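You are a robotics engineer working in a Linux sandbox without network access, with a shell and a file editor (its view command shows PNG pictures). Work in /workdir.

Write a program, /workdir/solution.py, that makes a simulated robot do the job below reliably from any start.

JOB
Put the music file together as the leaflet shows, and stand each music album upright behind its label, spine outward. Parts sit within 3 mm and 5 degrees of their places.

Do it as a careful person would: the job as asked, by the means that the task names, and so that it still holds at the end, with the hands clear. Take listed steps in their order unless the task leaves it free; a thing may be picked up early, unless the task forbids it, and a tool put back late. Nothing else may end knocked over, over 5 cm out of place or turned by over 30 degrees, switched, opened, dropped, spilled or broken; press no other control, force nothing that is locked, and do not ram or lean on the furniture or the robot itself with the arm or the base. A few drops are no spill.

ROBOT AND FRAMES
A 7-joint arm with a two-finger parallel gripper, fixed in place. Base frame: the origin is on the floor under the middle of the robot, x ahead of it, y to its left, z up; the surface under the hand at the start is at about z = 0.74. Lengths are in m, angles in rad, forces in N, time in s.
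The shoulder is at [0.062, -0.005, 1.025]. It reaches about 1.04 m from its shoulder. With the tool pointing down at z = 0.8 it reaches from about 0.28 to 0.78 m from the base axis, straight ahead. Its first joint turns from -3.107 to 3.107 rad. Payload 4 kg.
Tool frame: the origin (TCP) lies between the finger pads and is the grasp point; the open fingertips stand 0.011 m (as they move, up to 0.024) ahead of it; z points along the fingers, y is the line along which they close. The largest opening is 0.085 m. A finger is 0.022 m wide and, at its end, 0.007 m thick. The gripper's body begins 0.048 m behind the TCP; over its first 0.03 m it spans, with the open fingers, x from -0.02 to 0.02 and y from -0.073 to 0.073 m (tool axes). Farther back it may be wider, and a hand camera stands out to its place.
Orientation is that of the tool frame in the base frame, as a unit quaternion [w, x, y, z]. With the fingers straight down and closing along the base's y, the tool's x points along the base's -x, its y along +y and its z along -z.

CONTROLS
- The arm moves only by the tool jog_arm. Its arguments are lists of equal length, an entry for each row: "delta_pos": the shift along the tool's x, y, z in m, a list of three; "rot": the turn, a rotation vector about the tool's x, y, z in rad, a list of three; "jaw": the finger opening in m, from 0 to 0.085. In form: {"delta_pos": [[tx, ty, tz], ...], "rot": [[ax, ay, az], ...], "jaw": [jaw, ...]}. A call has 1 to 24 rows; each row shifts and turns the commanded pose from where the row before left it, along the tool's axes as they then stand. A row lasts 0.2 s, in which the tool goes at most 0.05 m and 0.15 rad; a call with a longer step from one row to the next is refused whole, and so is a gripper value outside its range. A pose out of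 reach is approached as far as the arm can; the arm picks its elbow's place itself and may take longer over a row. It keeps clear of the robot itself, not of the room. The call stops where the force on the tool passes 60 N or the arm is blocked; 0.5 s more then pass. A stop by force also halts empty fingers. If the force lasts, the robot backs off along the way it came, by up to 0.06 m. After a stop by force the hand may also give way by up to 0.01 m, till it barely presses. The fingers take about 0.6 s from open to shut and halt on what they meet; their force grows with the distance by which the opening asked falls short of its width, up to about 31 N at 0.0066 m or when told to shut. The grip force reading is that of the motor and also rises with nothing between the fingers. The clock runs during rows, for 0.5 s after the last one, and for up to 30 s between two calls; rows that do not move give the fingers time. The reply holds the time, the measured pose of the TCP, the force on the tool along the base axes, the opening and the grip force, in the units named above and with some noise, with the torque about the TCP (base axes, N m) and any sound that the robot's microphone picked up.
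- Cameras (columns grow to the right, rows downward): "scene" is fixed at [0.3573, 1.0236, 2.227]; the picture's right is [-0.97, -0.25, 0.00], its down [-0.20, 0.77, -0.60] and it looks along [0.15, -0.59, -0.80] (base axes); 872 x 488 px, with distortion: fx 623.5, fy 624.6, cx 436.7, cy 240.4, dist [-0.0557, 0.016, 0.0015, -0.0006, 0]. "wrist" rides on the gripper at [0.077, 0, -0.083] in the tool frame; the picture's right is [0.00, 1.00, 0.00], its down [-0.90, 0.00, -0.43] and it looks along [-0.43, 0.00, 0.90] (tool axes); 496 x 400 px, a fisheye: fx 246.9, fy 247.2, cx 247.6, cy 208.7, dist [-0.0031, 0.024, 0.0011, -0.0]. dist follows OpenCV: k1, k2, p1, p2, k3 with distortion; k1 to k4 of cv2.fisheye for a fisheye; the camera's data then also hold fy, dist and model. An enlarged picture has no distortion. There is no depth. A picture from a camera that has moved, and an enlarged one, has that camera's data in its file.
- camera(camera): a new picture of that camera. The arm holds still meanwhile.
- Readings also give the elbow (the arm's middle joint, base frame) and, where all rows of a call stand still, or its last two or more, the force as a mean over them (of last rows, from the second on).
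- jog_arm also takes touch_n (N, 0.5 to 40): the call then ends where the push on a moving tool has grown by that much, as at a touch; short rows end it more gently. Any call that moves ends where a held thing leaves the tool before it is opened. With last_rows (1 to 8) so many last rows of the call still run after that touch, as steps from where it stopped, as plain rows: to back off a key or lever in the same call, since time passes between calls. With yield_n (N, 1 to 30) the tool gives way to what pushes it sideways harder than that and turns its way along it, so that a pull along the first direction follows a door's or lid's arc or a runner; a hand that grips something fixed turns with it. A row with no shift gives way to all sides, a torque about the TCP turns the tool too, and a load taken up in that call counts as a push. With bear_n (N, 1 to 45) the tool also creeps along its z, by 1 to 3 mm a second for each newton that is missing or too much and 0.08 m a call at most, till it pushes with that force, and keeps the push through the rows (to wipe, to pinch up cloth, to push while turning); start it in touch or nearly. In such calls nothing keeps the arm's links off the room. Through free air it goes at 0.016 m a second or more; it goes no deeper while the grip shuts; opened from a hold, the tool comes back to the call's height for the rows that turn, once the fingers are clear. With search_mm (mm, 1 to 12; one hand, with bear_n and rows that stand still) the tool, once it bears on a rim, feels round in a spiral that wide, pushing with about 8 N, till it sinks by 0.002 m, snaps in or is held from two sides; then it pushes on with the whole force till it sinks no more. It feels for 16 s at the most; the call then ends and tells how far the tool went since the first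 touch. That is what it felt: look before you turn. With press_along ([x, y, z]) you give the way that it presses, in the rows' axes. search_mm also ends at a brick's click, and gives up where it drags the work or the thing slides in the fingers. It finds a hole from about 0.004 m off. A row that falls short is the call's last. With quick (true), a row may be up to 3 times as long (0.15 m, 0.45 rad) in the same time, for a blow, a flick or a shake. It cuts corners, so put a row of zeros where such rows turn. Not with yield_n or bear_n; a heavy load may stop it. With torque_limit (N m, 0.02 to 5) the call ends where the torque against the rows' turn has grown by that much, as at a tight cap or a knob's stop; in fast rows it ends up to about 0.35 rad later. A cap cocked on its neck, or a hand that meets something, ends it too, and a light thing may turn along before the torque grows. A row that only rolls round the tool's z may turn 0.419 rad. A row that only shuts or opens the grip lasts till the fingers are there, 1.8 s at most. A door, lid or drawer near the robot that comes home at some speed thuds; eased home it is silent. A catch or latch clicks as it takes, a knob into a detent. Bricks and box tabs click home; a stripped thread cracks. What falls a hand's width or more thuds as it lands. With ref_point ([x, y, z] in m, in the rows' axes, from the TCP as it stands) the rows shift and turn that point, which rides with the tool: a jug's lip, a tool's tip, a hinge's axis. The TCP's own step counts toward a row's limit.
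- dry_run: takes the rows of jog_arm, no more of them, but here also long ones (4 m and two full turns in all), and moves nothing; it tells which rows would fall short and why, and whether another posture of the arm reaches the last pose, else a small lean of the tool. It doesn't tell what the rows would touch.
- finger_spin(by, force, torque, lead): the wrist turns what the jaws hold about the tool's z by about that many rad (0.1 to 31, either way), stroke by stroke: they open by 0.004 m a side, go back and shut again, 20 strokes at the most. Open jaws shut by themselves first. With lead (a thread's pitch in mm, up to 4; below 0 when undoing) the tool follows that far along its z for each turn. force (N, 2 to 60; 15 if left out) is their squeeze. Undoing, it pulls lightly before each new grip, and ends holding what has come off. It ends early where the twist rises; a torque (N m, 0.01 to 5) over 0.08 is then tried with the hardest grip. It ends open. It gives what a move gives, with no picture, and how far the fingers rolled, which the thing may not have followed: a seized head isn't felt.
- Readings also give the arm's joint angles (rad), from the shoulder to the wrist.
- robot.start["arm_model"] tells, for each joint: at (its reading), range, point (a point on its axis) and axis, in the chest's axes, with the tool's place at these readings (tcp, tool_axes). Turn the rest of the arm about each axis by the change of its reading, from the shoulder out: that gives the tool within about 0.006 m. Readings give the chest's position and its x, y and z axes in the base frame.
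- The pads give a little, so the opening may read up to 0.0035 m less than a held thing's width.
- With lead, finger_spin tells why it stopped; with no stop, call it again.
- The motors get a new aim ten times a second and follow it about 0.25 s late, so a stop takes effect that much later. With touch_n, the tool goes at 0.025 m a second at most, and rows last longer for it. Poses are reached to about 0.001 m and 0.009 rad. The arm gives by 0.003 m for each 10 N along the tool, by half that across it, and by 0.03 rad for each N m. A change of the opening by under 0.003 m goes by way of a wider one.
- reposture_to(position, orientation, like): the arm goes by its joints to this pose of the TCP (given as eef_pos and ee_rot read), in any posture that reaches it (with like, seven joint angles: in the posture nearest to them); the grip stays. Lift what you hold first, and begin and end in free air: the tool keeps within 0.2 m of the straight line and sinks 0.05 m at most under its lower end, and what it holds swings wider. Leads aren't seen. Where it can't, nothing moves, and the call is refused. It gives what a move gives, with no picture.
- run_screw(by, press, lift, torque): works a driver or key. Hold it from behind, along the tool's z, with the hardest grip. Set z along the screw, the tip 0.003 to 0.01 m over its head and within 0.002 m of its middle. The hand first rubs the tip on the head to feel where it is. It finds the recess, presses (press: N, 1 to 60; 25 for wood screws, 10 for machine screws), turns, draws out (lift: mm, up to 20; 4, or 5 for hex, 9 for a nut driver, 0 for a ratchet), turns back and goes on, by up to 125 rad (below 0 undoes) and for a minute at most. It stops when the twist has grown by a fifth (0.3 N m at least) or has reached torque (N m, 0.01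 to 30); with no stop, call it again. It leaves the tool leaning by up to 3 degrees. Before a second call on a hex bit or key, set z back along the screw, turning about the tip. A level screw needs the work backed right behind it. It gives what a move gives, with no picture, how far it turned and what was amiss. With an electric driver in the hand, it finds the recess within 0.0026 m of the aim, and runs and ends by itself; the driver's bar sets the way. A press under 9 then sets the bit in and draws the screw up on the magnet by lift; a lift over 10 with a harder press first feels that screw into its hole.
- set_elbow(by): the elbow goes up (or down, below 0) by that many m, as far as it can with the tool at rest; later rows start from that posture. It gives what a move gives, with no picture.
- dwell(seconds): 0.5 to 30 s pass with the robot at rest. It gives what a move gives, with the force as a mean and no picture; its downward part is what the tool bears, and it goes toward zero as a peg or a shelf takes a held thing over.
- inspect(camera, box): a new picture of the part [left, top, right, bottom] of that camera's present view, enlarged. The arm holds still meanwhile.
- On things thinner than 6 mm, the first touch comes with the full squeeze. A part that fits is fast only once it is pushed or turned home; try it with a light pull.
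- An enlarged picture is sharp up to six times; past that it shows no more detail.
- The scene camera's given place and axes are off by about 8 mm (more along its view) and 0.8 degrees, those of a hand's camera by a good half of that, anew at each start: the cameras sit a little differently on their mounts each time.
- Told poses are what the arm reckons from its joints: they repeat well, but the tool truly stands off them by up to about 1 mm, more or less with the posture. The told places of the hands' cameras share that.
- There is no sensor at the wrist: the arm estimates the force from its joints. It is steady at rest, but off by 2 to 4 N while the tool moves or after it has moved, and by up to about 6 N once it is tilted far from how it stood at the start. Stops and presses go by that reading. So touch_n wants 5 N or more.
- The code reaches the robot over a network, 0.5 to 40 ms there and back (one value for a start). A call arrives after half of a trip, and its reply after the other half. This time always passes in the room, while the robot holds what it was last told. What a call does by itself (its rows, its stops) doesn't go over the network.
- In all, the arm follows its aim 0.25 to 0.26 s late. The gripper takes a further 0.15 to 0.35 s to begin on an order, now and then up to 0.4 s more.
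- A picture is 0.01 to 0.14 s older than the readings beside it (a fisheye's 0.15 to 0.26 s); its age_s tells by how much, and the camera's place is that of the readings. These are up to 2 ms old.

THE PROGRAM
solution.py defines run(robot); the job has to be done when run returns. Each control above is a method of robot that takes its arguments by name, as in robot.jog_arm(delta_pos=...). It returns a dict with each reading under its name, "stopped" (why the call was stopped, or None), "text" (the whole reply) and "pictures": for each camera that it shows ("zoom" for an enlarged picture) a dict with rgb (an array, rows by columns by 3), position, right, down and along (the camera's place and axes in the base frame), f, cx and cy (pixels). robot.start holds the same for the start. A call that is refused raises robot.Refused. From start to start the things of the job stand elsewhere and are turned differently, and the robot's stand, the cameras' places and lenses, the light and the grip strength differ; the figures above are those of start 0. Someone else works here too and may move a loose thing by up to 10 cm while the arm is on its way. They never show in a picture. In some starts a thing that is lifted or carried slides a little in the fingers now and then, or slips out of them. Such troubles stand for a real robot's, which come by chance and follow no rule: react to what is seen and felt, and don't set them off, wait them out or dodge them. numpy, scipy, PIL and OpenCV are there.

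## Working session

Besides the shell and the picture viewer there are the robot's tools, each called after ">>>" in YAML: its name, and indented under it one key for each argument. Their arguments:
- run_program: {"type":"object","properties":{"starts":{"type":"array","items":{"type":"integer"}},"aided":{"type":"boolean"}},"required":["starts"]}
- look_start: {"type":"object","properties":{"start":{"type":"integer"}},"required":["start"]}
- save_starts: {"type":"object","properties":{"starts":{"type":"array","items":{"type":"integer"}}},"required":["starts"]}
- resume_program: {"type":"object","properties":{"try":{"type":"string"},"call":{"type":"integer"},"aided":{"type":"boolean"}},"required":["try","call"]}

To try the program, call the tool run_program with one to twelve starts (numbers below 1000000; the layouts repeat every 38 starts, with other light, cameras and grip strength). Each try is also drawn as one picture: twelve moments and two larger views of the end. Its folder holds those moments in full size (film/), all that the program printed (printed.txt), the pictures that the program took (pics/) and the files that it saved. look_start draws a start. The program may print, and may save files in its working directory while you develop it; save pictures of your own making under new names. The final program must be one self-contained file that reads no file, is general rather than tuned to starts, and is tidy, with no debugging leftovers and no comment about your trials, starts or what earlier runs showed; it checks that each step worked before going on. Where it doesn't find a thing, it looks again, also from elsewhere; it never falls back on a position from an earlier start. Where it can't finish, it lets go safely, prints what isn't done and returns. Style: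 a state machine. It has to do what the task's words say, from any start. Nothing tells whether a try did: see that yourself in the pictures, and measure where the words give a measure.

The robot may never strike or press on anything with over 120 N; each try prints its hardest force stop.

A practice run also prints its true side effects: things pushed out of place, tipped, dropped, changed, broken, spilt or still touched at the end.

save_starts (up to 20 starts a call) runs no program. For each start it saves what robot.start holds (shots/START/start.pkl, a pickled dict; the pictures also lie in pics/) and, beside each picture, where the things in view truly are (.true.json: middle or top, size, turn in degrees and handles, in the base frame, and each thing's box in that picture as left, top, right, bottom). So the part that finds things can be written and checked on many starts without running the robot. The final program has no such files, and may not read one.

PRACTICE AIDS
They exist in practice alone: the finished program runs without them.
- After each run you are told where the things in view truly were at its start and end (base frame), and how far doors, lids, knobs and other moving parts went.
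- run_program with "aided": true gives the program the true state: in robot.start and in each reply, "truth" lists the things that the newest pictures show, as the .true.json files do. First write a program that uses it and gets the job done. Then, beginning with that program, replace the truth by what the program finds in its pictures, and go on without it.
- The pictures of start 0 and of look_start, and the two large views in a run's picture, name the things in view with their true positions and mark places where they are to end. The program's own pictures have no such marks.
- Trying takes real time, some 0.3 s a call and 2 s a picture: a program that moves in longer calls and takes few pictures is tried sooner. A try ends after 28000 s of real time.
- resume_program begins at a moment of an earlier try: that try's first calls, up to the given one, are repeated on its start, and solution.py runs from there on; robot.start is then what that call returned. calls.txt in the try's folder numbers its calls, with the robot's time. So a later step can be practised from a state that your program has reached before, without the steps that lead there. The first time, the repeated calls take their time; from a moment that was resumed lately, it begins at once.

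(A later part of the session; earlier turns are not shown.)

```bash
cd /workdir; cat dev/s/e_job.py | head -420
```

```text
# ---------------------------------------------------------------- the job

@dataclass(frozen=True, eq=False)
class Kind:
    """How one kind of part is handled."""
    name: str
    shape: Shape
    grip_at: tuple      # x and z of the grasp on the part
    lean: float         # of the fingers at the grasp
    gap: float          # opening that goes round the part
    release: float      # opening that lets go of it in the file
    sunk: float         # how deep it stands in its holder
    most_sag: float     # how far it may slide in the fingers before it is gripped anew
    carried: float      # height of its foot over the mat on the way
    cue: object         # what tells how it hangs in the fingers


MIRROR = Kind("mirror panel", PANEL, (0, 128), 15, 24, 20, 27, 17, 182, plate_cue)
WALL = Kind("divider", DIVIDER, (5, 112), 20, 20, 14, 27, 16, 182, plate_cue)
TAG = Kind("label", LABEL, (0, 58), 0, 20, 11, 15, 12, 100, label_cue)
LYING = Kind("album", ALBUM_LYING, (0, 134), 0, 28, 28, 46, 5, 190, album_cue)
STANDING = Kind("album", ALBUM_STANDING, (0, 201), 20, 36, 19, 46, 13, 250, album_cue)

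HOLDER_FLOOR = 6.0      # over the mat
FILE_FLOOR = 12.0
TRAVEL_HEIGHT = 290.0
UPEND = shift(z=74) @ pitch(90) @ shift(z=-105)     # the standing album within the lying one


@dataclass(eq=False)
class Part:
    kind: Kind
    colour: str
    goal: np.ndarray                # in the file's frame
    pose: np.ndarray = None         # where it was last seen at rest
    home: np.ndarray = None         # where it last stood in its holder
    done: bool = False
    first: np.ndarray = None        # where it was first seen
    handled: bool = False
    dropped: bool = False
    troubles: int = 0

    def name(self):
        return f"{self.colour} {self.kind.name}"

    def stands_at(self, pose):
        """Note its pose in the holder. Once it has been handled, its top may lean off its slot."""
        lean = (inv(pose) @ self.home)[1, 3] if self.handled else 0
        self.pose, self.home = pose, pose @ shift(y=lean if abs(lean) < 12 else 0)

    def paint(self):
        """The colour of its upper edge; the pages at an album's head have none."""
        return None if self.kind is STANDING else self.colour


class State(enum.Enum):
    FIND_FILE = enum.auto()
    CALIBRATE = enum.auto()
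    READ_LEAFLET = enum.auto()
    CHOOSE = enum.auto()
    SURVEY = enum.auto()
    DRAW_FILE = enum.auto()
    LOCATE = enum.auto()
    GRASP = enum.auto()
    STAND_UP = enum.auto()
    CARRY = enum.auto()
    INSERT = enum.auto()
    CHECK = enum.auto()
    PUT_BACK = enum.auto()
    SEARCH_LABEL = enum.auto()
    PICK_UP_LABEL = enum.auto()
    LAY_LABEL = enum.auto()
    SEARCH_BOARD = enum.auto()
    PICK_UP_BOARD = enum.auto()
    STAND_FALLEN = enum.auto()
    WITHDRAW = enum.auto()
    REVIEW = enum.auto()
    FINISH = enum.auto()
    DONE = enum.auto()


class Job:
    """The state machine. Each state is the method of its name, and gives the next state."""

    MOST_TROUBLES = 14

    def __init__(self, robot):
        self.arm = Arm(robot)
        self.eye = Eye(robot, self.arm)
        self.file = shift(600, 0, 742)      # until it is found: the middle of the reach
        self.parts, self.part = [], None
        self.held = np.eye(4)               # the held part in the tool's frame
        self.album_slots = []
        self.drawn = False                  # whether the file has been pulled nearer
        self.rack = self.relief = None      # the emptied rack, and all that stands on the mat
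        self.fallen = None                  # the pose of a fallen part, until it stands again
        self.failed_grips = []              # the tool's poses in vain tries to pick it up
        self.surveys = self.troubles = self.reviews = 0

    def run(self):
        state = State.FIND_FILE
        while state is not State.DONE:
            try:
                state = getattr(self, state.name.lower())()
            except (Trouble, self.arm.robot.Refused, ValueError) as trouble:
                state = self.react(state, trouble)

    def react(self, state, trouble):
        """The state that deals with a step gone wrong."""
        part = self.part
        print(f"{state.name.lower()}{f' ({part.name()})' if part else ''}: {trouble}")
        if state is State.FINISH:
            return State.DONE
        if part is None:
            self.troubles += 1
            if self.troubles > self.MOST_TROUBLES:
                return State.FINISH
            return State.CHOOSE if self.parts else State.FIND_FILE
        part.troubles += 1
        spent = part.troubles > self.MOST_TROUBLES
        if self.arm.holding:
            return self.react_holding(state, trouble, spent)
        if spent:
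            return State.FINISH
        if state is State.CHECK and not isinstance(trouble, (Stuck, Unseen)):
            return State.CHECK
        if isinstance(trouble, Unseen):
            return self.look_again(state)
        if state is State.INSERT:
            part.pose = self.file @ part.goal
        part.dropped |= isinstance(trouble, Dropped)
        if part.kind is TAG:
            lost = state is State.GRASP and isinstance(trouble, Blocked)
        else:
            lost = isinstance(trouble, Dropped) or state is State.GRASP and part.troubles % 2 == 0
        if lost:
            part.pose = None
        return State.WITHDRAW

    def react_holding(self, state, trouble, spent):
        """Try again with the part in the hand, or put it down to grip it afresh."""
        if spent and state in (State.PUT_BACK, State.LAY_LABEL, State.STAND_FALLEN):
            return State.FINISH
        if self.fallen is not None:
            lay = self.part.kind is TAG and state is not State.LAY_LABEL
            return State.LAY_LABEL if lay else State.STAND_FALLEN
        askew = isinstance(trouble, (Slid, Stuck)) or state is State.INSERT and isinstance(trouble, Blocked)
        again = state in (State.CARRY, State.INSERT) and self.part.troubles % 3
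        return State.CARRY if again and not askew else State.PUT_BACK

    def look_again(self, state):
        """The next way to look for the part: in the holders, in the file, or all over the mat."""
        part = self.part
        part.pose = None
        if part.home is None or state in (State.SEARCH_LABEL, State.SEARCH_BOARD):
            return State.SURVEY
        if state is State.CHOOSE:
            in_file = part.kind is TAG or part.kind is not LYING and self.surveys % 2 == 0
            return State.CHECK if in_file else State.SEARCH_BOARD
        if part.kind is TAG:
            return State.SEARCH_LABEL
        return State.SEARCH_BOARD if part.dropped else State.SURVEY

    # ---- helpers

    def travel(self, goal, jaw=None):
        """Take the hand, and what it holds, over everything to a pose."""
        arm, height = self.arm, self.file[2, 3] + TRAVEL_HEIGHT
        if arm.holding:
            height += self.part.kind.carried - 60
        elif max(leaning(arm.aim), leaning(goal)) > 50:
            height += 70
        arm.rise(height, rest=0)
        arm.swing(arm.reachable(shift(z=max(0, height - goal[2, 3])) @ goal))
        arm.jaw = jaw or arm.jaw
        arm.move(arm.reachable(goal))

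    def solids(self, but=None):
        """The parts that may hide something from the camera."""
        known = [part for part in self.parts if part.pose is not None and part is not but]
        solids = [(part.kind.shape, self.file @ part.goal if part.done else part.pose)
                  for part in known if not (part is self.part and self.arm.holding)]
        if self.arm.holding:
            solids.append((self.part.kind.shape, self.arm.aim @ self.held))
        return solids

    def in_file(self, pose):
        return (abs((inv(self.file) @ pose)[:2, 3]) < 100).all()

    def look_at_file(self):
        return self.eye.close(apply(self.file, FILE.corners()))

    def track_file(self, views):
        """Bring the file's pose up to date; it is loose and may have been moved."""
        solids, fits = self.solids(), []
        for span, turn, step, enough in ((0, 0, 0, 0.68), (14, 4, 1.0, 0.41), (130, 30, 2.0, 0.5)):
            guess = self.file
            if span > 100:
                views = views + [self.eye.wide()]
                solids = solids[-1:] if self.arm.holding else []
            if span:
                turns = np.arange(-turn, turn + step, step)
                guess, _ = Scan(FILE, guess, views, (span, span), turns, step, solids=solids).best()
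            fits.append(fit(FILE, guess, views, (2, 2, 0.3, 0, 0, 1), solids=solids))
            pose, support = max(fits, key=lambda found: found[1])
            if support > enough:
                moved = distance(pose, self.file)
                self.file = pose
                return moved
        raise Trouble("the file does not show")

    def measure(self, part, span, least=0.22):
        """Look at a part from where the hand is, within a span of where it is thought to be."""
        shape = part.kind.shape
        top = shape.corners()[1::2]
        view = self.eye.close(apply(part.pose, np.r_[top + (*span, 0), top - (*span, 0)]))
        scan = Scan(shape, part.pose, [view], span, np.arange(-6, 6.1, 0.75), 0.5, part.paint())
        pose, score = scan.best(() if self.in_file(part.pose) else self.solids(but=part))
        pose, support = fit(shape, pose, [view], (1, 1, 0, 0, 0, 2), radii=(0.8, 0.6))
        if support < 0.4 or score < (0.45 if part.kind is STANDING else least):
            raise Unseen("it is not where it was")
        part.pose = pose

    def sag(self):
        """How far the held part is known to have slid down since it was gripped."""
        return inv(self.held)[2, 3] - self.part.kind.grip_at[1]

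    def look_in_hand(self, drops):
        """A view of the held part, and for each drop below its pose how well that fits the view."""
        kind = self.part.kind
        ends = apply(self.arm.aim @ self.held, kind.shape.ends)
        view = self.eye.close([*ends, *(ends - (0, 0, 35)), self.arm.aim[:3, 3]])
        return view, kind.cue(kind.shape, view.tool @ self.held, view, drops, self.part.colour)

    def find_far_corner(self):
        """While a gripped plate still stands, its far corner tells where it is along its length."""
        drops = np.arange(-14, 14, 0.2)
        view, score = self.look_in_hand(drops)
        if score.max() > 0.15:
            camera = apply(inv(view.tool @ self.held), view.camera()[:3, 3])
            x, _, z = camera - self.part.kind.shape.ends[0]
            drop = drops[score.argmax()]
            self.held = self.held @ shift(x=x * drop / (z + drop))

    def check_hold(self):
        """See how the part hangs. Gives how far it has slid since the last look, None if unclear."""
        if self.arm.level() or self.fallen is not None:
            return None
        least = -max(0, self.sag())
        drops = np.arange(least - 7, 45, 0.2)
        view, score = self.look_in_hand(drops)
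        score *= np.interp(drops, (least - 4, least - 2.5), (0.5, 1))
        score *= np.interp(abs(drops), (1.5, 2.5, 45), (1, 0.9, 0.7))
        if score.max() < 0.08:
            return None
        sag = drops[score.argmax()]
        pose, _ = fit(self.part.kind.shape, shift(z=-sag) @ view.tool @ self.held, [view],
                      (0, 0.3, 0, 0, 0, 0.1), radii=(1.0, 0.7))
        self.held = inv(view.tool) @ pose
        return sag

    def require_hold(self):
        if self.check_hold() is None:
            raise Slid("it does not show in the fingers as it should")
        if self.sag() > self.part.kind.most_sag:
            raise Slid("it has slid too far in the fingers")

    def gap(self, part):
        """The opening that goes round a part where it stands."""
        return part.kind.release + 5 if self.in_file(part.pose) else part.kind.gap

    def grasp_pose(self, part):
        """The tool's pose at the grasp, leaning as far as the reach calls for."""
        (x, z), lean = part.kind.grip_at, part.kind.lean
        if part.kind is TAG and self.in_file(part.pose):
            z = max(z, self.file[2, 3] + 113 - part.pose[2, 3])
        while part.kind is LYING and lean < 40 and self.arm.stretch(
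                part.pose @ shift(x, 0, z + 55) @ pointing(lean)) > Arm.FARTHEST:
            lean += 1
        return part.pose @ shift(x, 0, z) @ pointing(lean)

    def bring(self, *poses, **options):
        """Move so that the held part goes through these poses."""
        self.arm.move(*(pose @ inv(self.held) for pose in poses), **options)

    def lift(self):
        """Raise the held part to the height at which it is carried."""
        way = self.file[2, 3] + self.part.kind.carried - (self.arm.aim @ self.held)[2, 3]
        self.arm.rise(self.arm.aim[2, 3] + way, step=15, rest=0)

    def feel_down(self, path, start, end, limit, step=2.0):
        """Lower the part along path(height) in steps, and yield each height at which it bears."""
        self.bring(path(start + 3), path(start), step=20, rest=3)
        free, height = self.arm.force[2], start
        while height > end:
            height = max(end, height - step)
            self.bring(path(height))
            while self.arm.force[2] - free > limit:
                yield height

    def enter(self, path, start, end, across, onward=0, limit=3.0, step=2.0):
        """Lower the part into a slot; where it bears on the rim, slide it to and fro across it."""
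        sweeps = [1.5, 2.5, 3.5, 2.0, 3.0]
        for height in self.feel_down(path, start, end, limit, step):
            if not sweeps:
                raise Stuck("it does not go into its slot")
            width = sweeps.pop(0)
            if (self.check_hold() or 0) > 2:
                self.bring(path(height + 3), path(height))
                continue
            ends = [shift(*across * width * side + onward * width) @ path(height) for side in (1, 1, -1, -1)]
            self.bring(*ends, path(height), step=1.3)

    def lower(self, path, floor):
        """Lower the part within its slot until it bears. Gives how far over the floor it is then."""
        try:
            self.bring(path(floor + 10), touch=12)
            self.bring(path(floor - 8), step=1.5, touch=7)
        except Blocked:
            pass
        return (self.arm.pose @ self.held - path(floor))[2, 3]

    def seat(self, path, floor, slack=3):
        over = self.lower(path, floor)
        if over > slack and over - (self.check_hold() or 0) > slack + 1:
            raise Stuck("it does not go all the way down")

    def let_go(self):
        self.arm.grip(max(self.part.kind.gap, self.arm.opening + 10))

    def set_down(self, pose):
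        """Stand the held part in a slot of a holder, from above, and let go."""
        sunk, droop = self.part.kind.sunk, 12 if self.arm.level() else 0

        def path(height):
            return shift(z=height) @ pose @ shift(y=aside)

        for aside in (0, 2.5, -2.5, 4.5, -4.5):
            with contextlib.suppress(Stuck):
                self.enter(path, sunk + 12 + droop, max(6, sunk - 12), pose[:3, 1], limit=4, step=3)
                self.seat(path, 0, 3 + droop)
                self.let_go()
                self.part.pose = path(0)
                return
        raise Stuck("it does not go into its holder")

    def ease_down(self, pose):
        """The same for a board that may hang askew; it swivels level in the fingers as it bears."""
        def bear():
            with contextlib.suppress(Blocked):
                self.bring(shift(z=-4) @ place, touch=10)
            return (self.arm.pose @ self.held - place)[2, 3]

        part, sunk = self.part, self.part.kind.sunk
        rack_gap = np.copysign(20, (inv(pose) @ self.holder(MIRROR.name, WALL.name))[1, 3])
        for aside in (0, 4, -4, 0 if part.kind is STANDING else rack_gap):
            place = pose @ shift(y=aside)
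            self.bring(shift(z=sunk + 40) @ place, step=20)
            over = bear()
            if over > sunk - 8:
                self.bring(*(place @ shift(0, y, over - 1.5) for y in (2.5, 2.5, -2.5, -2.5, 0)), step=1.3)
                over = bear()
            if over <= sunk - 8:
                self.let_go()
                part.pose, part.home = place, pose
                if aside == rack_gap:
                    part.pose, part.dropped = None, True
                return
            self.arm.rise(self.arm.aim[2, 3] + 20, rest=0)
        raise Stuck("it does not go into its holder")

    # ---- getting ready

    def find_file(self):
        views = []
        height = 1130 + 30 * (self.troubles % 3)
        for y in (0, 200, -200):
            self.travel(shift(480 + 40 * (self.troubles % 2), y, height) @ pointing(20))
            views.append(self.eye.wide())
        middle = shift(600, 0, self.file[2, 3])
        self.file, score = Scan(FILE, middle, views, (250, 400), np.arange(-45, 46, 3), 2.5).best()
        if score < 0.22:
            raise Unseen("the file does not show")
        return State.CALIBRATE

    def calibrate(self):
        """Measure how the camera truly sits on the hand, from views of the file all round."""
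        views, poses = [], []
        for x, y, z, turn, lean in ((-60, -110, 280, 0, 20), (-40, 0, 250, -70, 15),
                                    (0, 0, 250, 0, 0), (-150, 0, 270, 0, 40),
                                    (-40, 0, 250, 70, 15), (-60, 110, 280, 0, 20)):
            self.travel(self.file @ yaw(turn) @ shift(x, y, z) @ pointing(lean))
            view = self.look_at_file()
            scans = [Scan(FILE, self.file @ shift(z=dz), [view], (15, 15), np.arange(-3, 4, 1.5), 1.25)
                     for dz in range(-20, 21, 5)]
            guess, _ = max((scan.best() for scan in scans), key=lambda found: found[1])
            pose, support = fit(FILE, guess, [view], (5, 5, 5, 1, 1, 2), radii=(2, 1.5, 1, 1))
            if support > 0.5:
                views.append(view)
                poses.append(pose)
        if len(views) < 5:
            raise Unseen("the file does not show from all sides")
        self.file, support = calibrate(views, poses, self.eye.lens)
        if support < 0.5:
            self.eye.lens[:] = 0
            raise Unseen("the views of the file do not agree")
        white = np.median([view.sample(view.project(apply(self.file, (x, y, FILE_FLOOR))[None]))[0]
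                           for view in views for x in (-20, 20) for y in (-25, 25)], 0)
        self.eye.balance = self.eye.balance * white.mean() / white
        return State.READ_LEAFLET

    def read_leaflet(self):
        """Read the order of the labels; two views have to agree on it."""
        orders = []
        for x, y, turn in ((-40, 0, 0), (-20, 70, 0), (-20, -70, 0), (-60, 0, 30), (-60, 0, -30)):
            stand = self.file @ shift(x, y) @ yaw(turn)
            self.travel(stand @ shift(z=330) @ pointing(45))
            view = self.eye.close(apply(stand, [(220, -160, 0), (220, 160, 0), (400, 0, 250)]))
            order = read_order(view, self.file @ shift(100, 0, 160))
            if order and order in orders:
```

```bash
cd /workdir; sed -n 420,1010p dev/s/e_job.py
```

```text
            if order and order in orders:
                break
            orders.append(order)
        else:
            raise Unseen("the leaflet cannot be read")
        side = 90 if self.file[1, 3] > -1 else -90
        places = list(zip(order, COMPARTMENTS))
        self.parts = (
            [Part(MIRROR, "copper", shift(82.8, 0, FILE_FLOOR) @ yaw(side))]
            + [Part(WALL, "pink", shift(1.5, y, FILE_FLOOR)) for y in DIVIDER_SLOTS]
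            + [Part(TAG, colour, shift(-84.9, y, 48) @ yaw(90)) for colour, y in places]
            + [Part(LYING, colour, shift(1.4, y, FILE_FLOOR)) for colour, y in places])
        return State.SURVEY

    # ---- finding the parts

    def survey(self):
        """Look over the table on both sides of the file for the parts whose places are unknown."""
        x, aside, z = ((-50, 0, 320), (-90, 50, 370), (-10, -50, 350))[self.surveys % 3]
        self.surveys += 1
        views, front = [], []
        for y in (320, 200, -200, -320) if self.surveys == 1 else (340, 200, 0, -200, -340):
            self.travel(self.file @ shift(x, y + aside, z) @ pointing(5), jaw=85)
            views.append(self.eye.close(apply(self.file, [(-190, y - 200, 40), (110, y + 200, 130)])))
            front.append(self.eye.close(apply(self.file, [(-200, y - 130, 50), (-110, y + 130, 50)])))
        missing = [part for part in self.parts if part.pose is None]
        scans = {}
        for part in sorted(missing, key=lambda part: -part.kind.shape.size.prod()):
            kind = part.kind
            if (kind, part.colour) not in scans:
                if kind is TAG:
                    grid = shift(-170, 0, HOLDER_FLOOR) @ yaw(90), front, (480, 110), np.arange(-30, 31, 6), 1
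                else:
                    grid = shift(-20, 0, HOLDER_FLOOR), views, (220, 540), np.arange(-20, 21, 1.5), 1.5
                scans[kind, part.colour] = Scan(kind.shape, self.file @ grid[0], *grid[1:], part.paint())
            margin, least = (45, 0.11) if kind is TAG else (12, 0.27)
            pose, score = scans[kind, part.colour].best(self.solids() + [(FILE, self.file)], margin)
            if score > least:
                part.stands_at(pose)
                part.first = pose if part.first is None else part.first
        return State.CHOOSE

    def choose(self):
        """The next part: the leaflet's order of kinds, and among albums the outermost first."""
        left = [part for part in self.parts if not part.done]
        if not left:
            self.part = None
            return State.REVIEW
        peers = [part for part in left if part.kind.name == left[0].kind.name]
        seen = [part for part in peers if part.pose is not None]
        if not seen:
            self.part = peers[0]
            raise Unseen("it is nowhere to be seen")
        self.part = max(seen, key=lambda part: (part.kind is STANDING, distance(part.pose, self.file)))
        if self.part.kind is MIRROR and not self.drawn and self.overreach() > 0:
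            return State.DRAW_FILE
        return State.LOCATE

    def overreach(self):
        """By how much the arm is too short to hold the panel upright over its rails."""
        grip = shift(z=125 + MIRROR.grip_at[1]) @ pointing(MIRROR.lean)
        return self.arm.stretch(self.file @ self.part.goal @ grip) - Arm.FARTHEST

    def draw_file(self):
        """Pull the empty file a little nearer, with the fingers behind its front wall."""
        arm, hook = self.arm, shift(-55, 0, 82) @ pointing()
        self.travel(self.file @ shift(z=150) @ hook, jaw=56)
        self.track_file([self.look_at_file()])
        way = min(38, self.overreach() + 10)
        arm.move(self.file @ shift(z=45) @ hook, rest=0)
        arm.move(self.file @ hook, touch=12)
        self.drawn = True
        arm.move(self.file @ shift(x=-12 - way) @ hook, step=4, touch=25)
        self.file = self.file @ shift(x=-way)
        arm.move(self.file @ hook, self.file @ shift(z=150) @ hook, step=25)
        self.track_file([self.look_at_file()])
        return State.CHOOSE

    def locate(self):
        """Measure the part from above, and once more just before the fingers go round it."""
        part = self.part
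        self.fallen = None
        over = part.kind.shape.size[2] - part.kind.grip_at[1]
        back = -70 if part.kind is TAG else 0
        self.travel(shift(z=over + 105) @ self.grasp_pose(part) @ shift(x=back), jaw=self.gap(part))
        doubtful = part.kind is TAG and part.dropped and not self.in_file(part.pose)
        self.measure(part, (22, 14), 0.56 if doubtful else 0.22)
        self.arm.move(self.arm.reachable(shift(z=over + 36) @ self.grasp_pose(part)))
        self.measure(part, (3, 3))
        if not self.in_file(part.pose):
            part.stands_at(part.pose)
        elif part.kind is STANDING and self.seated(part):
            part.done = True
            return State.CHOOSE
        if part.kind is LYING:
            self.album_slots.append(part.pose @ shift(x=-30))
        return State.GRASP

    # ---- handling a part

    def grasp(self):
        arm, part = self.arm, self.part
        goal = self.grasp_pose(part)
        over = part.kind.shape.size[2] - part.kind.grip_at[1]
        arm.move(arm.reachable(shift(z=over + 28) @ goal), goal, step=20, touch=14)
        arm.grip(0)
        if not -3 < arm.opening - part.kind.shape.size[1] < 2 or arm.opening < 1.2:
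            raise Blocked("the fingers have not closed on it")
        arm.holding, part.handled, part.dropped = True, True, False
        error = untwist(inv(part.pose) @ goal @ inv(arm.pose) @ part.pose) * (1, 0, 1, 0, 1, 0)
        self.held = inv(goal) @ part.pose @ twist(error)
        if part.kind.cue is plate_cue:
            self.find_far_corner()
        arm.rise(goal[2, 3] + part.kind.sunk + 8, step=8)
        try:
            self.require_hold()
        except Slid:
            self.lower(lambda height: shift(z=height) @ part.pose, 0)
            arm.grip(self.gap(part))
            raise
        if part.kind.cue is plate_cue and not self.in_file(part.pose):
            self.step_aside()
        return State.STAND_UP if part.kind is LYING else State.CARRY

    def step_aside(self):
        """Bring a plate over a gap in the rack, where it would stay on edge if it fell."""
        outward = np.sign((inv(self.file) @ self.part.pose)[1, 3])
        way = self.file[:3, :3] @ (-40, outward * (-20 if self.part.kind is MIRROR else 20), 4)
        self.arm.move(self.arm.reachable(shift(*way) @ self.arm.aim), step=20, rest=0)

    def tip_hand(self, place, leans):
        """Lean the hand through these angles within the arm's own plane, above a place."""
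        arm = self.arm
        x, y, _ = place[:3, 3] - arm.shoulder
        spot = (shift(*arm.shoulder[:2], self.file[2, 3] + 360)
                @ yaw(np.degrees(np.arctan2(y, x))) @ shift(x=585))
        arm.rise(spot[2, 3], step=20, rest=0)
        arm.move(arm.reachable(spot @ pointing(leans[0])), rest=0)
        for lean in leans:
            arm.swing(arm.reachable(spot @ pointing(lean)))

    def stand_up(self):
        """Turn a lying album upright and stand it in the book block, to be gripped at its head."""
        arm, part = self.arm, self.part
        lean = leaning(arm.aim)
        upright = self.held @ UPEND
        roomy = [slot for slot in self.album_slots
                 if arm.stretch(slot @ shift(z=110) @ inv(upright)) > 300]
        slot = roomy[-1] if roomy else self.album_slots[0]
        self.tip_hand(slot, (lean, lean + 45, lean + 90))
        part.kind, part.home, self.held = STANDING, slot, upright
        self.bring(shift(z=235) @ slot, shift(z=100) @ slot)
        self.set_down(slot)
        arm.move(arm.aim @ shift(z=-35), step=15, rest=0)
        self.tip_hand(slot, (lean + 90, lean + 45, 20))
        return State.LOCATE

    def carry(self):
        """Bring the part high over the file, and look at both."""
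        def above(x, y):
            return self.file @ shift(x, y - goal[1, 3], kind.carried - goal[2, 3]) @ goal @ inv(self.held)

        arm, kind, goal = self.arm, self.part.kind, self.part.goal
        self.lift()
        aside = (inv(self.file) @ arm.aim)[1, 3]
        if kind in (WALL, STANDING) and abs(aside) > 130:
            arm.move(arm.reachable(above(-55, np.sign(aside) * 110)), step=35, rest=0)
        for _ in range(3):
            back = {TAG: -25, STANDING: -110}.get(kind, -30)
            arm.move(arm.reachable(above(back, goal[1, 3])), step=35)
            if self.track_file([self.look_at_file()]) < 8:
                break
        self.require_hold()
        return State.INSERT

    def hover(self, pose):
        """Hold the part just over its slot and take the last look at both."""
        self.bring(pose, step=25)
        if self.track_file([self.look_at_file()]) > 8:
            raise Trouble("the file has moved")
        self.check_hold()

    def insert(self):
        arm, part = self.arm, self.part
        {MIRROR: self.insert_panel, WALL: self.insert_divider, TAG: self.insert_label,
         STANDING: self.insert_album}[part.kind](part.goal)
        arm.grip(part.kind.release)
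        part.pose = self.file @ part.goal
        arm.rise(part.pose[2, 3] + part.kind.shape.size[2] + 32, step=15, rest=0)
        return State.CHECK

    def insert_panel(self, goal):
        """Tilt one corner into its rail, level the panel into the other, and slide it down."""
        def path(height, corner=77.5, tilt=0.0, back=0.0):
            for lean in np.arange(0, 12, 0.25):
                pose = (self.file @ shift(82.8 - back, 0, 137) @ pitch(-lean) @ yaw(heading(goal))
                        @ shift(corner, 0, height - 137) @ pitch(tilt) @ shift(x=-77.5))
                if self.arm.stretch(pose @ inv(self.held)) < Arm.FARTHEST + 5:
                    break
            return pose

        def levelling(height):
            slope = max(0, height - 131) / 155
            return path(min(height, 131), push - 10 * slope, np.degrees(slope))

        self.hover(path(155, 75.5, 5.5, 15))
        across = self.file[:3, 0]
        self.bring(path(150, 75.5, 5.5))
        self.enter(lambda height: path(height, 75.5, 5.5), 142, 130, across)
        for push in (79.2, 80.5, 82):       # lightly against the first rail's wall, to clear the other
            with contextlib.suppress(Stuck):
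                self.enter(levelling, 143, 129, across)
                break
        else:
            raise Stuck("it does not go into its second rail")
        self.bring(path(122), step=2)
        self.bring(*map(path, (105, 85, 60)), touch=14)
        self.seat(path, FILE_FLOOR)

    def insert_divider(self, goal):
        """Tilt the front corner between the front ribs, then level it into the rear ones."""
        def path(height, corner=-77.0, tilt=0.0):
            return self.file @ shift(corner, goal[1, 3], height) @ pitch(-tilt) @ shift(x=78.5)

        self.hover(path(110, -85, 8))
        across = self.file[:3, 1]
        self.bring(path(101, -82, 8), path(95, -74.7, 8), step=20)
        self.enter(lambda height: path(height, -74.7, 8), 90, 77, across, 0.7 * self.file[:3, 0])
        self.bring(path(72), step=2, turn=1.7)
        self.enter(path, 66, 52, across)
        self.seat(path, FILE_FLOOR)

    def insert_label(self, goal):
        """Lay the label against the front wall and slide it down its pocket."""
        def path(height, back=0.0):
            return self.file @ shift(-84.3 - back, goal[1, 3], height) @ yaw(90)

        self.hover(path(97, 8))
        self.bring(path(84, 3), path(83.5), step=4)
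        self.enter(lambda height: path(min(height, 83.5)), 83, 72, self.file[:3, 1])
        clear_of_wall = 113 - inv(self.held)[2, 3]
        self.bring(path(max(52, clear_of_wall), 0.6), step=10)

    def insert_album(self, goal):
        def path(height):
            return self.file @ shift(z=height - FILE_FLOOR) @ goal

        self.arm.move(self.arm.reachable(shift(x=-12) @ path(STANDING.carried) @ inv(self.held)), rest=0)
        self.bring(shift(x=-12) @ path(185), path(158), step=25)
        self.seat(path, FILE_FLOOR)

    # ---- checking and mending

    def view_from_both_sides(self, part):
        views = []
        back, lean = {STANDING: (130, 38), TAG: (66, 20)}.get(part.kind, (44, 20))
        for side in (-55, 55):
            x, y, z = apply(part.goal, (0, side, part.kind.shape.size[2] + 95))
            goal = self.file @ shift(x - back + (0, 20, -15)[part.troubles % 3], y, z) @ pointing(lean)
            self.arm.rise(goal[2, 3], rest=0)
            self.arm.move(self.arm.reachable(goal))
            views.append(self.look_at_file())
        self.track_file(views)
        return views

    def verify(self, part, views):
        """Measure a part in the file. It is done if it sits in its place."""
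        shape, goal = part.kind.shape, self.file @ part.goal
        solids = self.solids(but=part)
        scans = [Scan(shape, goal @ shift(z=dz), views, (4, 14), (-2, -1, 0, 1, 2), 0.75,
                      part.paint(), solids) for dz in (0, 3, 7, 12, 18, 26)]
        guesses = sorted((scan.best() for scan in scans), key=lambda found: -found[1])[:3]
        fits = [(*fit(shape, guess, views, (2, 2, 2, 0, 0.5, 1), radii=(1.0, 0.8), solids=solids), score)
                for guess, score in guesses]
        pose, support, score = max(fits, key=lambda found: found[1] + found[2] / 2)
        part.done = False
        if support < 0.5 or score < 0.1:
            raise Unseen("it does not show in its place")
        part.pose = pose
        part.done = self.seated(part)

    def seated(self, part):
        """Whether a part's foot is in its place; its top may lean across within the slot's play."""
        along, across, up = abs((inv(self.file @ part.goal) @ part.pose)[:3, 3])
        return along < 3 and across < 4.5 and up < 3

    def check(self):
        self.verify(self.part, self.view_from_both_sides(self.part))
        if not self.part.done:
            raise Stuck("it does not sit in its place")
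        return State.CHOOSE

    def review(self):
        """Look over the albums once more, since one may have nudged another."""
        self.reviews += 1
        albums = sorted((part for part in self.parts if part.kind is STANDING),
                        key=lambda part: abs(part.goal[1, 3]))
        views = self.view_from_both_sides(albums[0])
        for self.part in albums:
            self.verify(self.part, views)
        self.part = None
        settled = all(part.done for part in albums)
        return State.FINISH if settled or self.reviews > 4 else State.CHOOSE

    def put_back(self):
        """Stand the held part in its holder again, to grip it afresh."""
        arm, part = self.arm, self.part
        self.lift()
        height = self.file[2, 3] + part.kind.carried - part.home[2, 3]
        arm.move(arm.reachable(shift(z=height) @ part.home @ inv(self.held)), step=35)
        self.check_hold()
        (self.set_down if part.kind is TAG else self.ease_down)(part.home)
        return State.WITHDRAW

    # ---- a part that has fallen

    def holder(self, *names):
        """The pose of the holder in which parts of these names stood at first."""
        firsts = [part.first for part in self.parts if part.kind.name in names and part.first is not None]
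        x, y, _ = np.mean([first[:3, 3] for first in firsts], 0)
        return shift(x, y, self.file[2, 3]) @ yaw(np.median([heading(first) for first in firsts]))

    def surroundings(self):
        """All that is known to stand on the mat, but for the fallen part."""
        rack = self.holder(MIRROR.name, WALL.name) if self.rack is None else self.rack
        strip = [(STRIP, part.first) for part in self.parts if part.kind is TAG and part.first is not None]
        block = self.holder(LYING.name)
        return self.solids() + strip + [(FILE, self.file), (RACK, rack), (BOOK_BLOCK, block)]

    def room(self, tool, hand):
        """How far the hand at this pose keeps over all that stands on the mat."""
        at_ease = self.arm.at_ease(tool, 58.5 if self.part.kind is TAG else 100)
        return self.relief.clearance(tool, hand) if at_ease else -np.inf

    def first_place(self, places, held, hand):
        return next((place for place in places if self.room(place @ inv(held), hand) > 1
                     and self.arm.attains(place @ inv(held))), None)

    def slots(self):
        """The free places in the part's holder, each facing all the ways in which it may stand."""
        kind = self.part.kind
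        if kind is STANDING:
            return self.album_slots[::-1]
        homes = [part.home for part in self.parts if part.kind is kind and (part.done or part is self.part)]
        homes.sort(key=lambda home: -distance(home, self.file))
        return [home @ yaw(turn) for home in homes for turn in ((0,) if kind is WALL else (0, 180))]

    def fly_to(self, places):
        """Carry the fallen part to just over the first place that has room."""
        place = self.first_place(places, self.held, hand_points(self.arm.opening + 10))
        if place is None:
            raise Stuck("the hand has no room to put it down")
        self.travel(shift(z=self.part.kind.sunk + 55) @ place @ inv(self.held))
        return place

    def stand_fallen(self):
        """Stand the part in its holder, from where it is gripped in the usual way."""
        part = self.part
        place = self.fly_to(self.slots())
        if part.kind is TAG:
            self.set_down(place)
            part.pose, part.home, part.dropped = self.upright(part.pose), self.upright(place), False
        else:
            self.ease_down(place)
            if part.pose is not None and part.pose[0, 0] < 0:
                part.pose, part.home = part.pose @ yaw(180), part.home @ yaw(180)
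        return State.WITHDRAW

    # ---- a fallen panel, divider or album

    def stain(self, tool, middle, size):
        """What shows of the part's colour in a cube round a point, seen with the tool at a pose."""
        self.travel(tool, jaw=85)
        view = self.eye.close(middle + np.array(list(itertools.product((-size, size), repeat=3))))
        solids = self.surroundings()
        confusing = {MIRROR: (DIVIDER, RACK, BOOK_BLOCK, STRIP, OFF_MAT), WALL: (PANEL, DIVIDER, OFF_MAT),
                     STANDING: (PANEL,)}[self.part.kind]
        alike = [solid for solid in solids + [(OFF_MAT, self.file)] if solid[0] in confusing]
        return Stain(view, self.part.colour, solids, alike)

    def search_board(self):
        """Look for the part from all round, and measure how it lies."""
        part, aside = self.part, (0, 30, -30)[self.part.troubles % 3]
        part.pose = None
        if part.kind is LYING:
            part.kind, part.home = STANDING, part.home @ shift(x=-30)
            self.album_slots.append(part.home)
        side = np.sign((inv(self.file) @ part.home)[1, 3])
        stains = [self.stain(self.file @ shift(aside - 70, side * y, 340) @ pointing(5),
                             apply(self.file, (-40, side * y, 60)), 180) for y in (360, 220, 80, -60)]
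        pose, support = None, 0
        if part.kind is MIRROR:     # among the dividers it takes on their colour
            pose, support = fit_on_edge(PANEL, [stain.view for stain in stains[:3]], part.colour,
                                        self.file @ shift(-30, side * 230), self.surroundings())
        self.fallen = pose if support > 0.78 else self.trace_colour(stains, aside)
        offset = untwist(inv(part.home) @ self.fallen)
        if abs(offset[1:]).max() < 5:
            part.pose = part.home @ shift(x=offset[0])
            return State.LOCATE
        return State.PICK_UP_BOARD

    def trace_colour(self, stains, aside):
        """The pose in which the part covers its colour, in these views and in some closer ones."""
        part, floor = self.part, self.file[2, 3] - 6
        shape = part.kind.shape
        grid = apply(self.file, np.mgrid[-240:200:9, -540:540:9, 0:210:12].reshape(3, -1).T)
        places = grid[np.argsort(-sum(stain.at(grid) for stain in stains))[:1000:5]]
        turns = scatter(self.file, (0, 0, 0, 60, 25, 60 if part.kind is MIRROR else 25), len(places))
        starts = [frame(turn[:3, :3], place) for turn, place in zip(turns, places)]
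        middle, cover = evolve(shape, stains, starts, floor, 250, 60)
        if cover < 0.01 or (inv(self.file) @ middle)[0, 3] < -240:
            raise Unseen("it does not show on the mat")
        spot = shift(middle[0, 3], middle[1, 3], self.file[2, 3] + 330)
        for x, y, turn in ((-10, 130, 0), (-10, -130, 0), (aside - 130, -90, 180), (aside - 130, 90, 180)):
            stains.append(self.stain(spot @ shift(x, y) @ pointing(8) @ yaw(turn), middle[:3, 3], 110))
        middle, _ = evolve(shape, stains, scatter(middle, [20] * 6, 60) + starts[::2], floor, 250, 60)
        middle, cover = fit_stains(shape, stains, middle, floor, self.file)
        if cover < 0.03:
            raise Unseen("what shows on the mat is not it")
        if part.kind is STANDING and abs(middle[2, 1]) > 0.9:
            middle = head_first(middle, stains)
        pose, support = fit_frame(shape, [stain.view for stain in stains], middle, self.surroundings())
        return pose if support > 0.64 else middle @ shift(z=-shape.size[2] / 2)

    def plan_board_grip(self):
        """A grip that has room where the part lies and where it is to stand, and has not just failed."""
        self.relief = Relief(self.file, self.surroundings())
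        grips, slots = board_grips(self.part.kind.shape), self.slots()
        hands = {opening: hand_points(opening, gap=True) for opening in {grip[2] for grip in grips}}
        for margin, (grip, straight, opening) in itertools.product((4, 0), grips):
            way = [self.fallen @ grip @ shift(z=-back) for back in (0, 20, 45, 70)]
            if (all(self.room(tool, hands[opening]) > margin for tool in way)
                    and all(unlike(way[0], failed) for failed in self.failed_grips)
                    and self.first_place(slots, inv(straight), hands[opening]) is not None
                    and self.arm.attains(way[0]) and self.arm.attains(way[-1])):
                return way[0], inv(straight), opening
        self.failed_grips.clear()
        raise Trouble("the fingers have no room round it")

    def pick_up_board(self):
        """Pinch the fallen part at its rim and lift it free."""
        arm, thickness = self.arm, self.part.kind.shape.size[1]
        grip, self.held, opening = self.plan_board_grip()
        self.failed_grips.append(grip)
        self.travel(grip @ shift(z=-70), jaw=opening)
        arm.move(grip @ shift(z=-36), grip, step=20, touch=12)
        arm.grip(0)
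        if not max(1.2, thickness - 3) < arm.opening < opening - 3:
            arm.grip(opening)
            raise Blocked("the fingers have not closed on it")
        arm.holding, height = True, arm.aim[2, 3]
        arm.rise(height + 35, step=6)
        if arm.opening > thickness + 2.5:
            with contextlib.suppress(Blocked):
                arm.move(grip, touch=14)
            arm.grip(opening)
            raise Blocked("the fingers have closed on more than the part")
        self.failed_grips.clear()
        arm.rise(height + 70, step=6)
        return State.STAND_FALLEN

    # ---- a fallen label

    def find_rack(self):
        """Measure the emptied rack; it stands where the panel and the dividers stood."""
        guess = self.holder(MIRROR.name, WALL.name)
        self.travel(guess @ shift(-70, 0, 200) @ pointing(20))
        view = self.eye.close(apply(guess, RACK.corners()))
        pose, _ = Scan(RACK, guess, [view], (15, 15), np.arange(-4, 4.1, 1), 0.75).best()
        pose, support = fit(RACK, pose, [view], (2, 2, 0, 0, 0, 1))
        self.rack = pose if support > 0.4 else guess

    def upright(self, pose):
        """A standing label's pose, facing the way that it will in the file; both faces are alike."""
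        return shift(*pose[:3, 3]) @ yaw(heading(self.file) + heading(inv(self.file) @ pose) % 180)

    def search_label(self):
        """Look for the label's colour all over the mat, and measure how it lies."""
        part, aside = self.part, (0, 30, -30)[self.part.troubles // 3 % 3]
        if self.rack is None:
            self.find_rack()
        looking_ahead = pointing(8) @ yaw(180)
        views = []
        for y in (330, 170, 10):
            self.travel(self.file @ shift(aside - 170, y, TRAVEL_HEIGHT) @ looking_ahead, jaw=85)
            views.append(self.eye.wide())
        grid = np.stack(np.mgrid[-240:100:4, -140:440:4, 2:70:10], -1)
        outside = (abs(grid[..., :2]) > FILE.size[:2] / 2).any(-1)
        spot, score = find_colour(views, part.colour, apply(self.file, grid), outside)
        if score < 0.1:
            raise Unseen("it does not show on the mat")
        views = []
        for x, y in ((-45, 90), (-10, aside), (-45, -90)):
            self.travel(shift(spot[0] + x, spot[1] + y, self.file[2, 3] + 200) @ looking_ahead)
            views.append(self.eye.close(spot + np.array(list(itertools.product((-40, 40), repeat=3)))))
        middle, miss = fit_outline(LABEL, views, part.colour, spot)
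        if miss > 1:
            raise Unseen("what shows on the mat is not the label")
        self.fallen = right_way_up(middle, views[1])
        if self.fallen[2, 2] > 0.98 and abs(self.fallen[2, 3] - self.file[2, 3] - HOLDER_FLOOR) < 3:
            part.pose, part.dropped = self.upright(self.fallen), False
            return State.LOCATE
        return State.PICK_UP_LABEL

    def beds(self):
        """Places on the rack for a label: flat along the bars, or tipped so that it falls across them."""
        along = [shift(x, y, 34) @ yaw(turn) @ roll(-90)
                 for turn in (90, -90) for x in (-22, 22) for y in (0, 40, -40)]
        across = [shift(0, y, 42.5) @ yaw(turn) @ pitch(side) @ yaw(tip)
                  for y in (-20, 20) for turn in (90, -90) for side in (90, -90) for tip in (25, -25)]
        return [self.rack @ bed @ shift(z=-31) for bed in along + across]

    def plan_label_grip(self):
        """A grip from which the label can be stood up, or else one to lay it better with."""
        self.relief = Relief(self.file, self.surroundings())
        middle = self.fallen @ shift(z=31)
        gap = self.relief.clearance(middle, [(0, 0, z) for z in (-15, 0, 15)]) - 1.5
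        if abs(middle[2, 1]) > 0.99 and abs(gap) < 3:
            turn = np.degrees(np.arctan2(-middle[0, 2], middle[1, 2]))
            self.fallen = shift(*middle[:3, 3] - (0, 0, gap)) @ yaw(turn) @ roll(-90) @ shift(z=-31)
        hands = {width: hand_points(width + 10) for width in LABEL.size}
        slots, beds, plans = self.slots(), self.beds(), []
        for grip, width in label_grips(self.fallen):
            held, hand = inv(grip) @ self.fallen, hands[width]
            if self.room(grip, hand) > 0:
                if self.first_place(slots, held, hand) is not None:
                    return grip, width, State.STAND_FALLEN
                if self.first_place(beds, held, hand) is not None:
                    plans.append((grip, width, State.LAY_LABEL))
        if not plans:
            raise Trouble("the fingers have no room round it")
        return min(plans, key=lambda plan: (plan[1], abs((inv(self.fallen) @ plan[0])[2, 3] - 31) > 12))

    def pick_up_label(self):
        """Grip the fallen label by two of its edges or, if it lies on one, by its faces."""
        arm = self.arm
        grip, width, state = self.plan_label_grip()
        self.travel(shift(z=50) @ grip, jaw=width + 10)
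        arm.move(shift(z=8) @ grip, touch=12)
        advance = fingertip(width) - fingertip(width + 10)
        try:
            arm.move(shift(z=advance - 2.5) @ grip, step=1.5, touch=7)
        except Blocked:
            arm.move(shift(z=advance + 0.4) @ arm.aim)
        arm.grip(0)
        if not max(1.2, width - 4) < arm.opening < width + 2:
            self.let_go()
            raise Blocked("the fingers have not closed on it")
        arm.holding, self.held = True, inv(arm.pose) @ self.fallen
        face = -self.fallen[:3, 1]
        arm.move(shift(*(0, 0, 3) + 12 * face if face[2] > 0.4 else (0, 0, 15)) @ arm.aim, step=4)
        return state

    def lay_label(self):
        bed = self.fly_to(self.beds())
        self.lower(lambda height: shift(z=height) @ bed, 0)
        self.let_go()
        self.part.troubles += 1
        return State.WITHDRAW

    # ---- taking the hand away

    def withdraw(self):
        """Open the fingers and take the hand up and clear."""
        arm, part, height = self.arm, self.part, self.file[2, 3] + TRAVEL_HEIGHT
        arm.grip(max(arm.opening, part.kind.release))
        if (arm.level() or self.fallen is not None) and arm.aim[2, 3] < height:
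            with contextlib.suppress(Short):
                arm.move(arm.aim @ shift(z=-45), step=15, rest=0)
        if arm.level() and self.fallen is None:
            self.tip_hand(arm.aim, (90, 45, 20))
        arm.rise(min(arm.aim[2, 3] + 60, height), step=15)
        if part.troubles > self.MOST_TROUBLES:
            return State.FINISH
        return State.LOCATE if part.pose is not None else self.look_again(State.WITHDRAW)

    def finish(self):
        """Let go, take the hand clear and tell what is not done."""
        left = [part.name() for part in self.parts if not part.done]
        if not self.parts:
            print("Not done: the file or its leaflet was not found, so nothing was put together.")
        else:
            print("Not done: " + ", ".join(left) if left else "The music file is complete.")
        if self.arm.holding:
            self.let_go()
        self.arm.rise(self.file[2, 3] + TRAVEL_HEIGHT + 60, step=25)
        return State.DONE


def run(robot):
    Job(robot).run()
```

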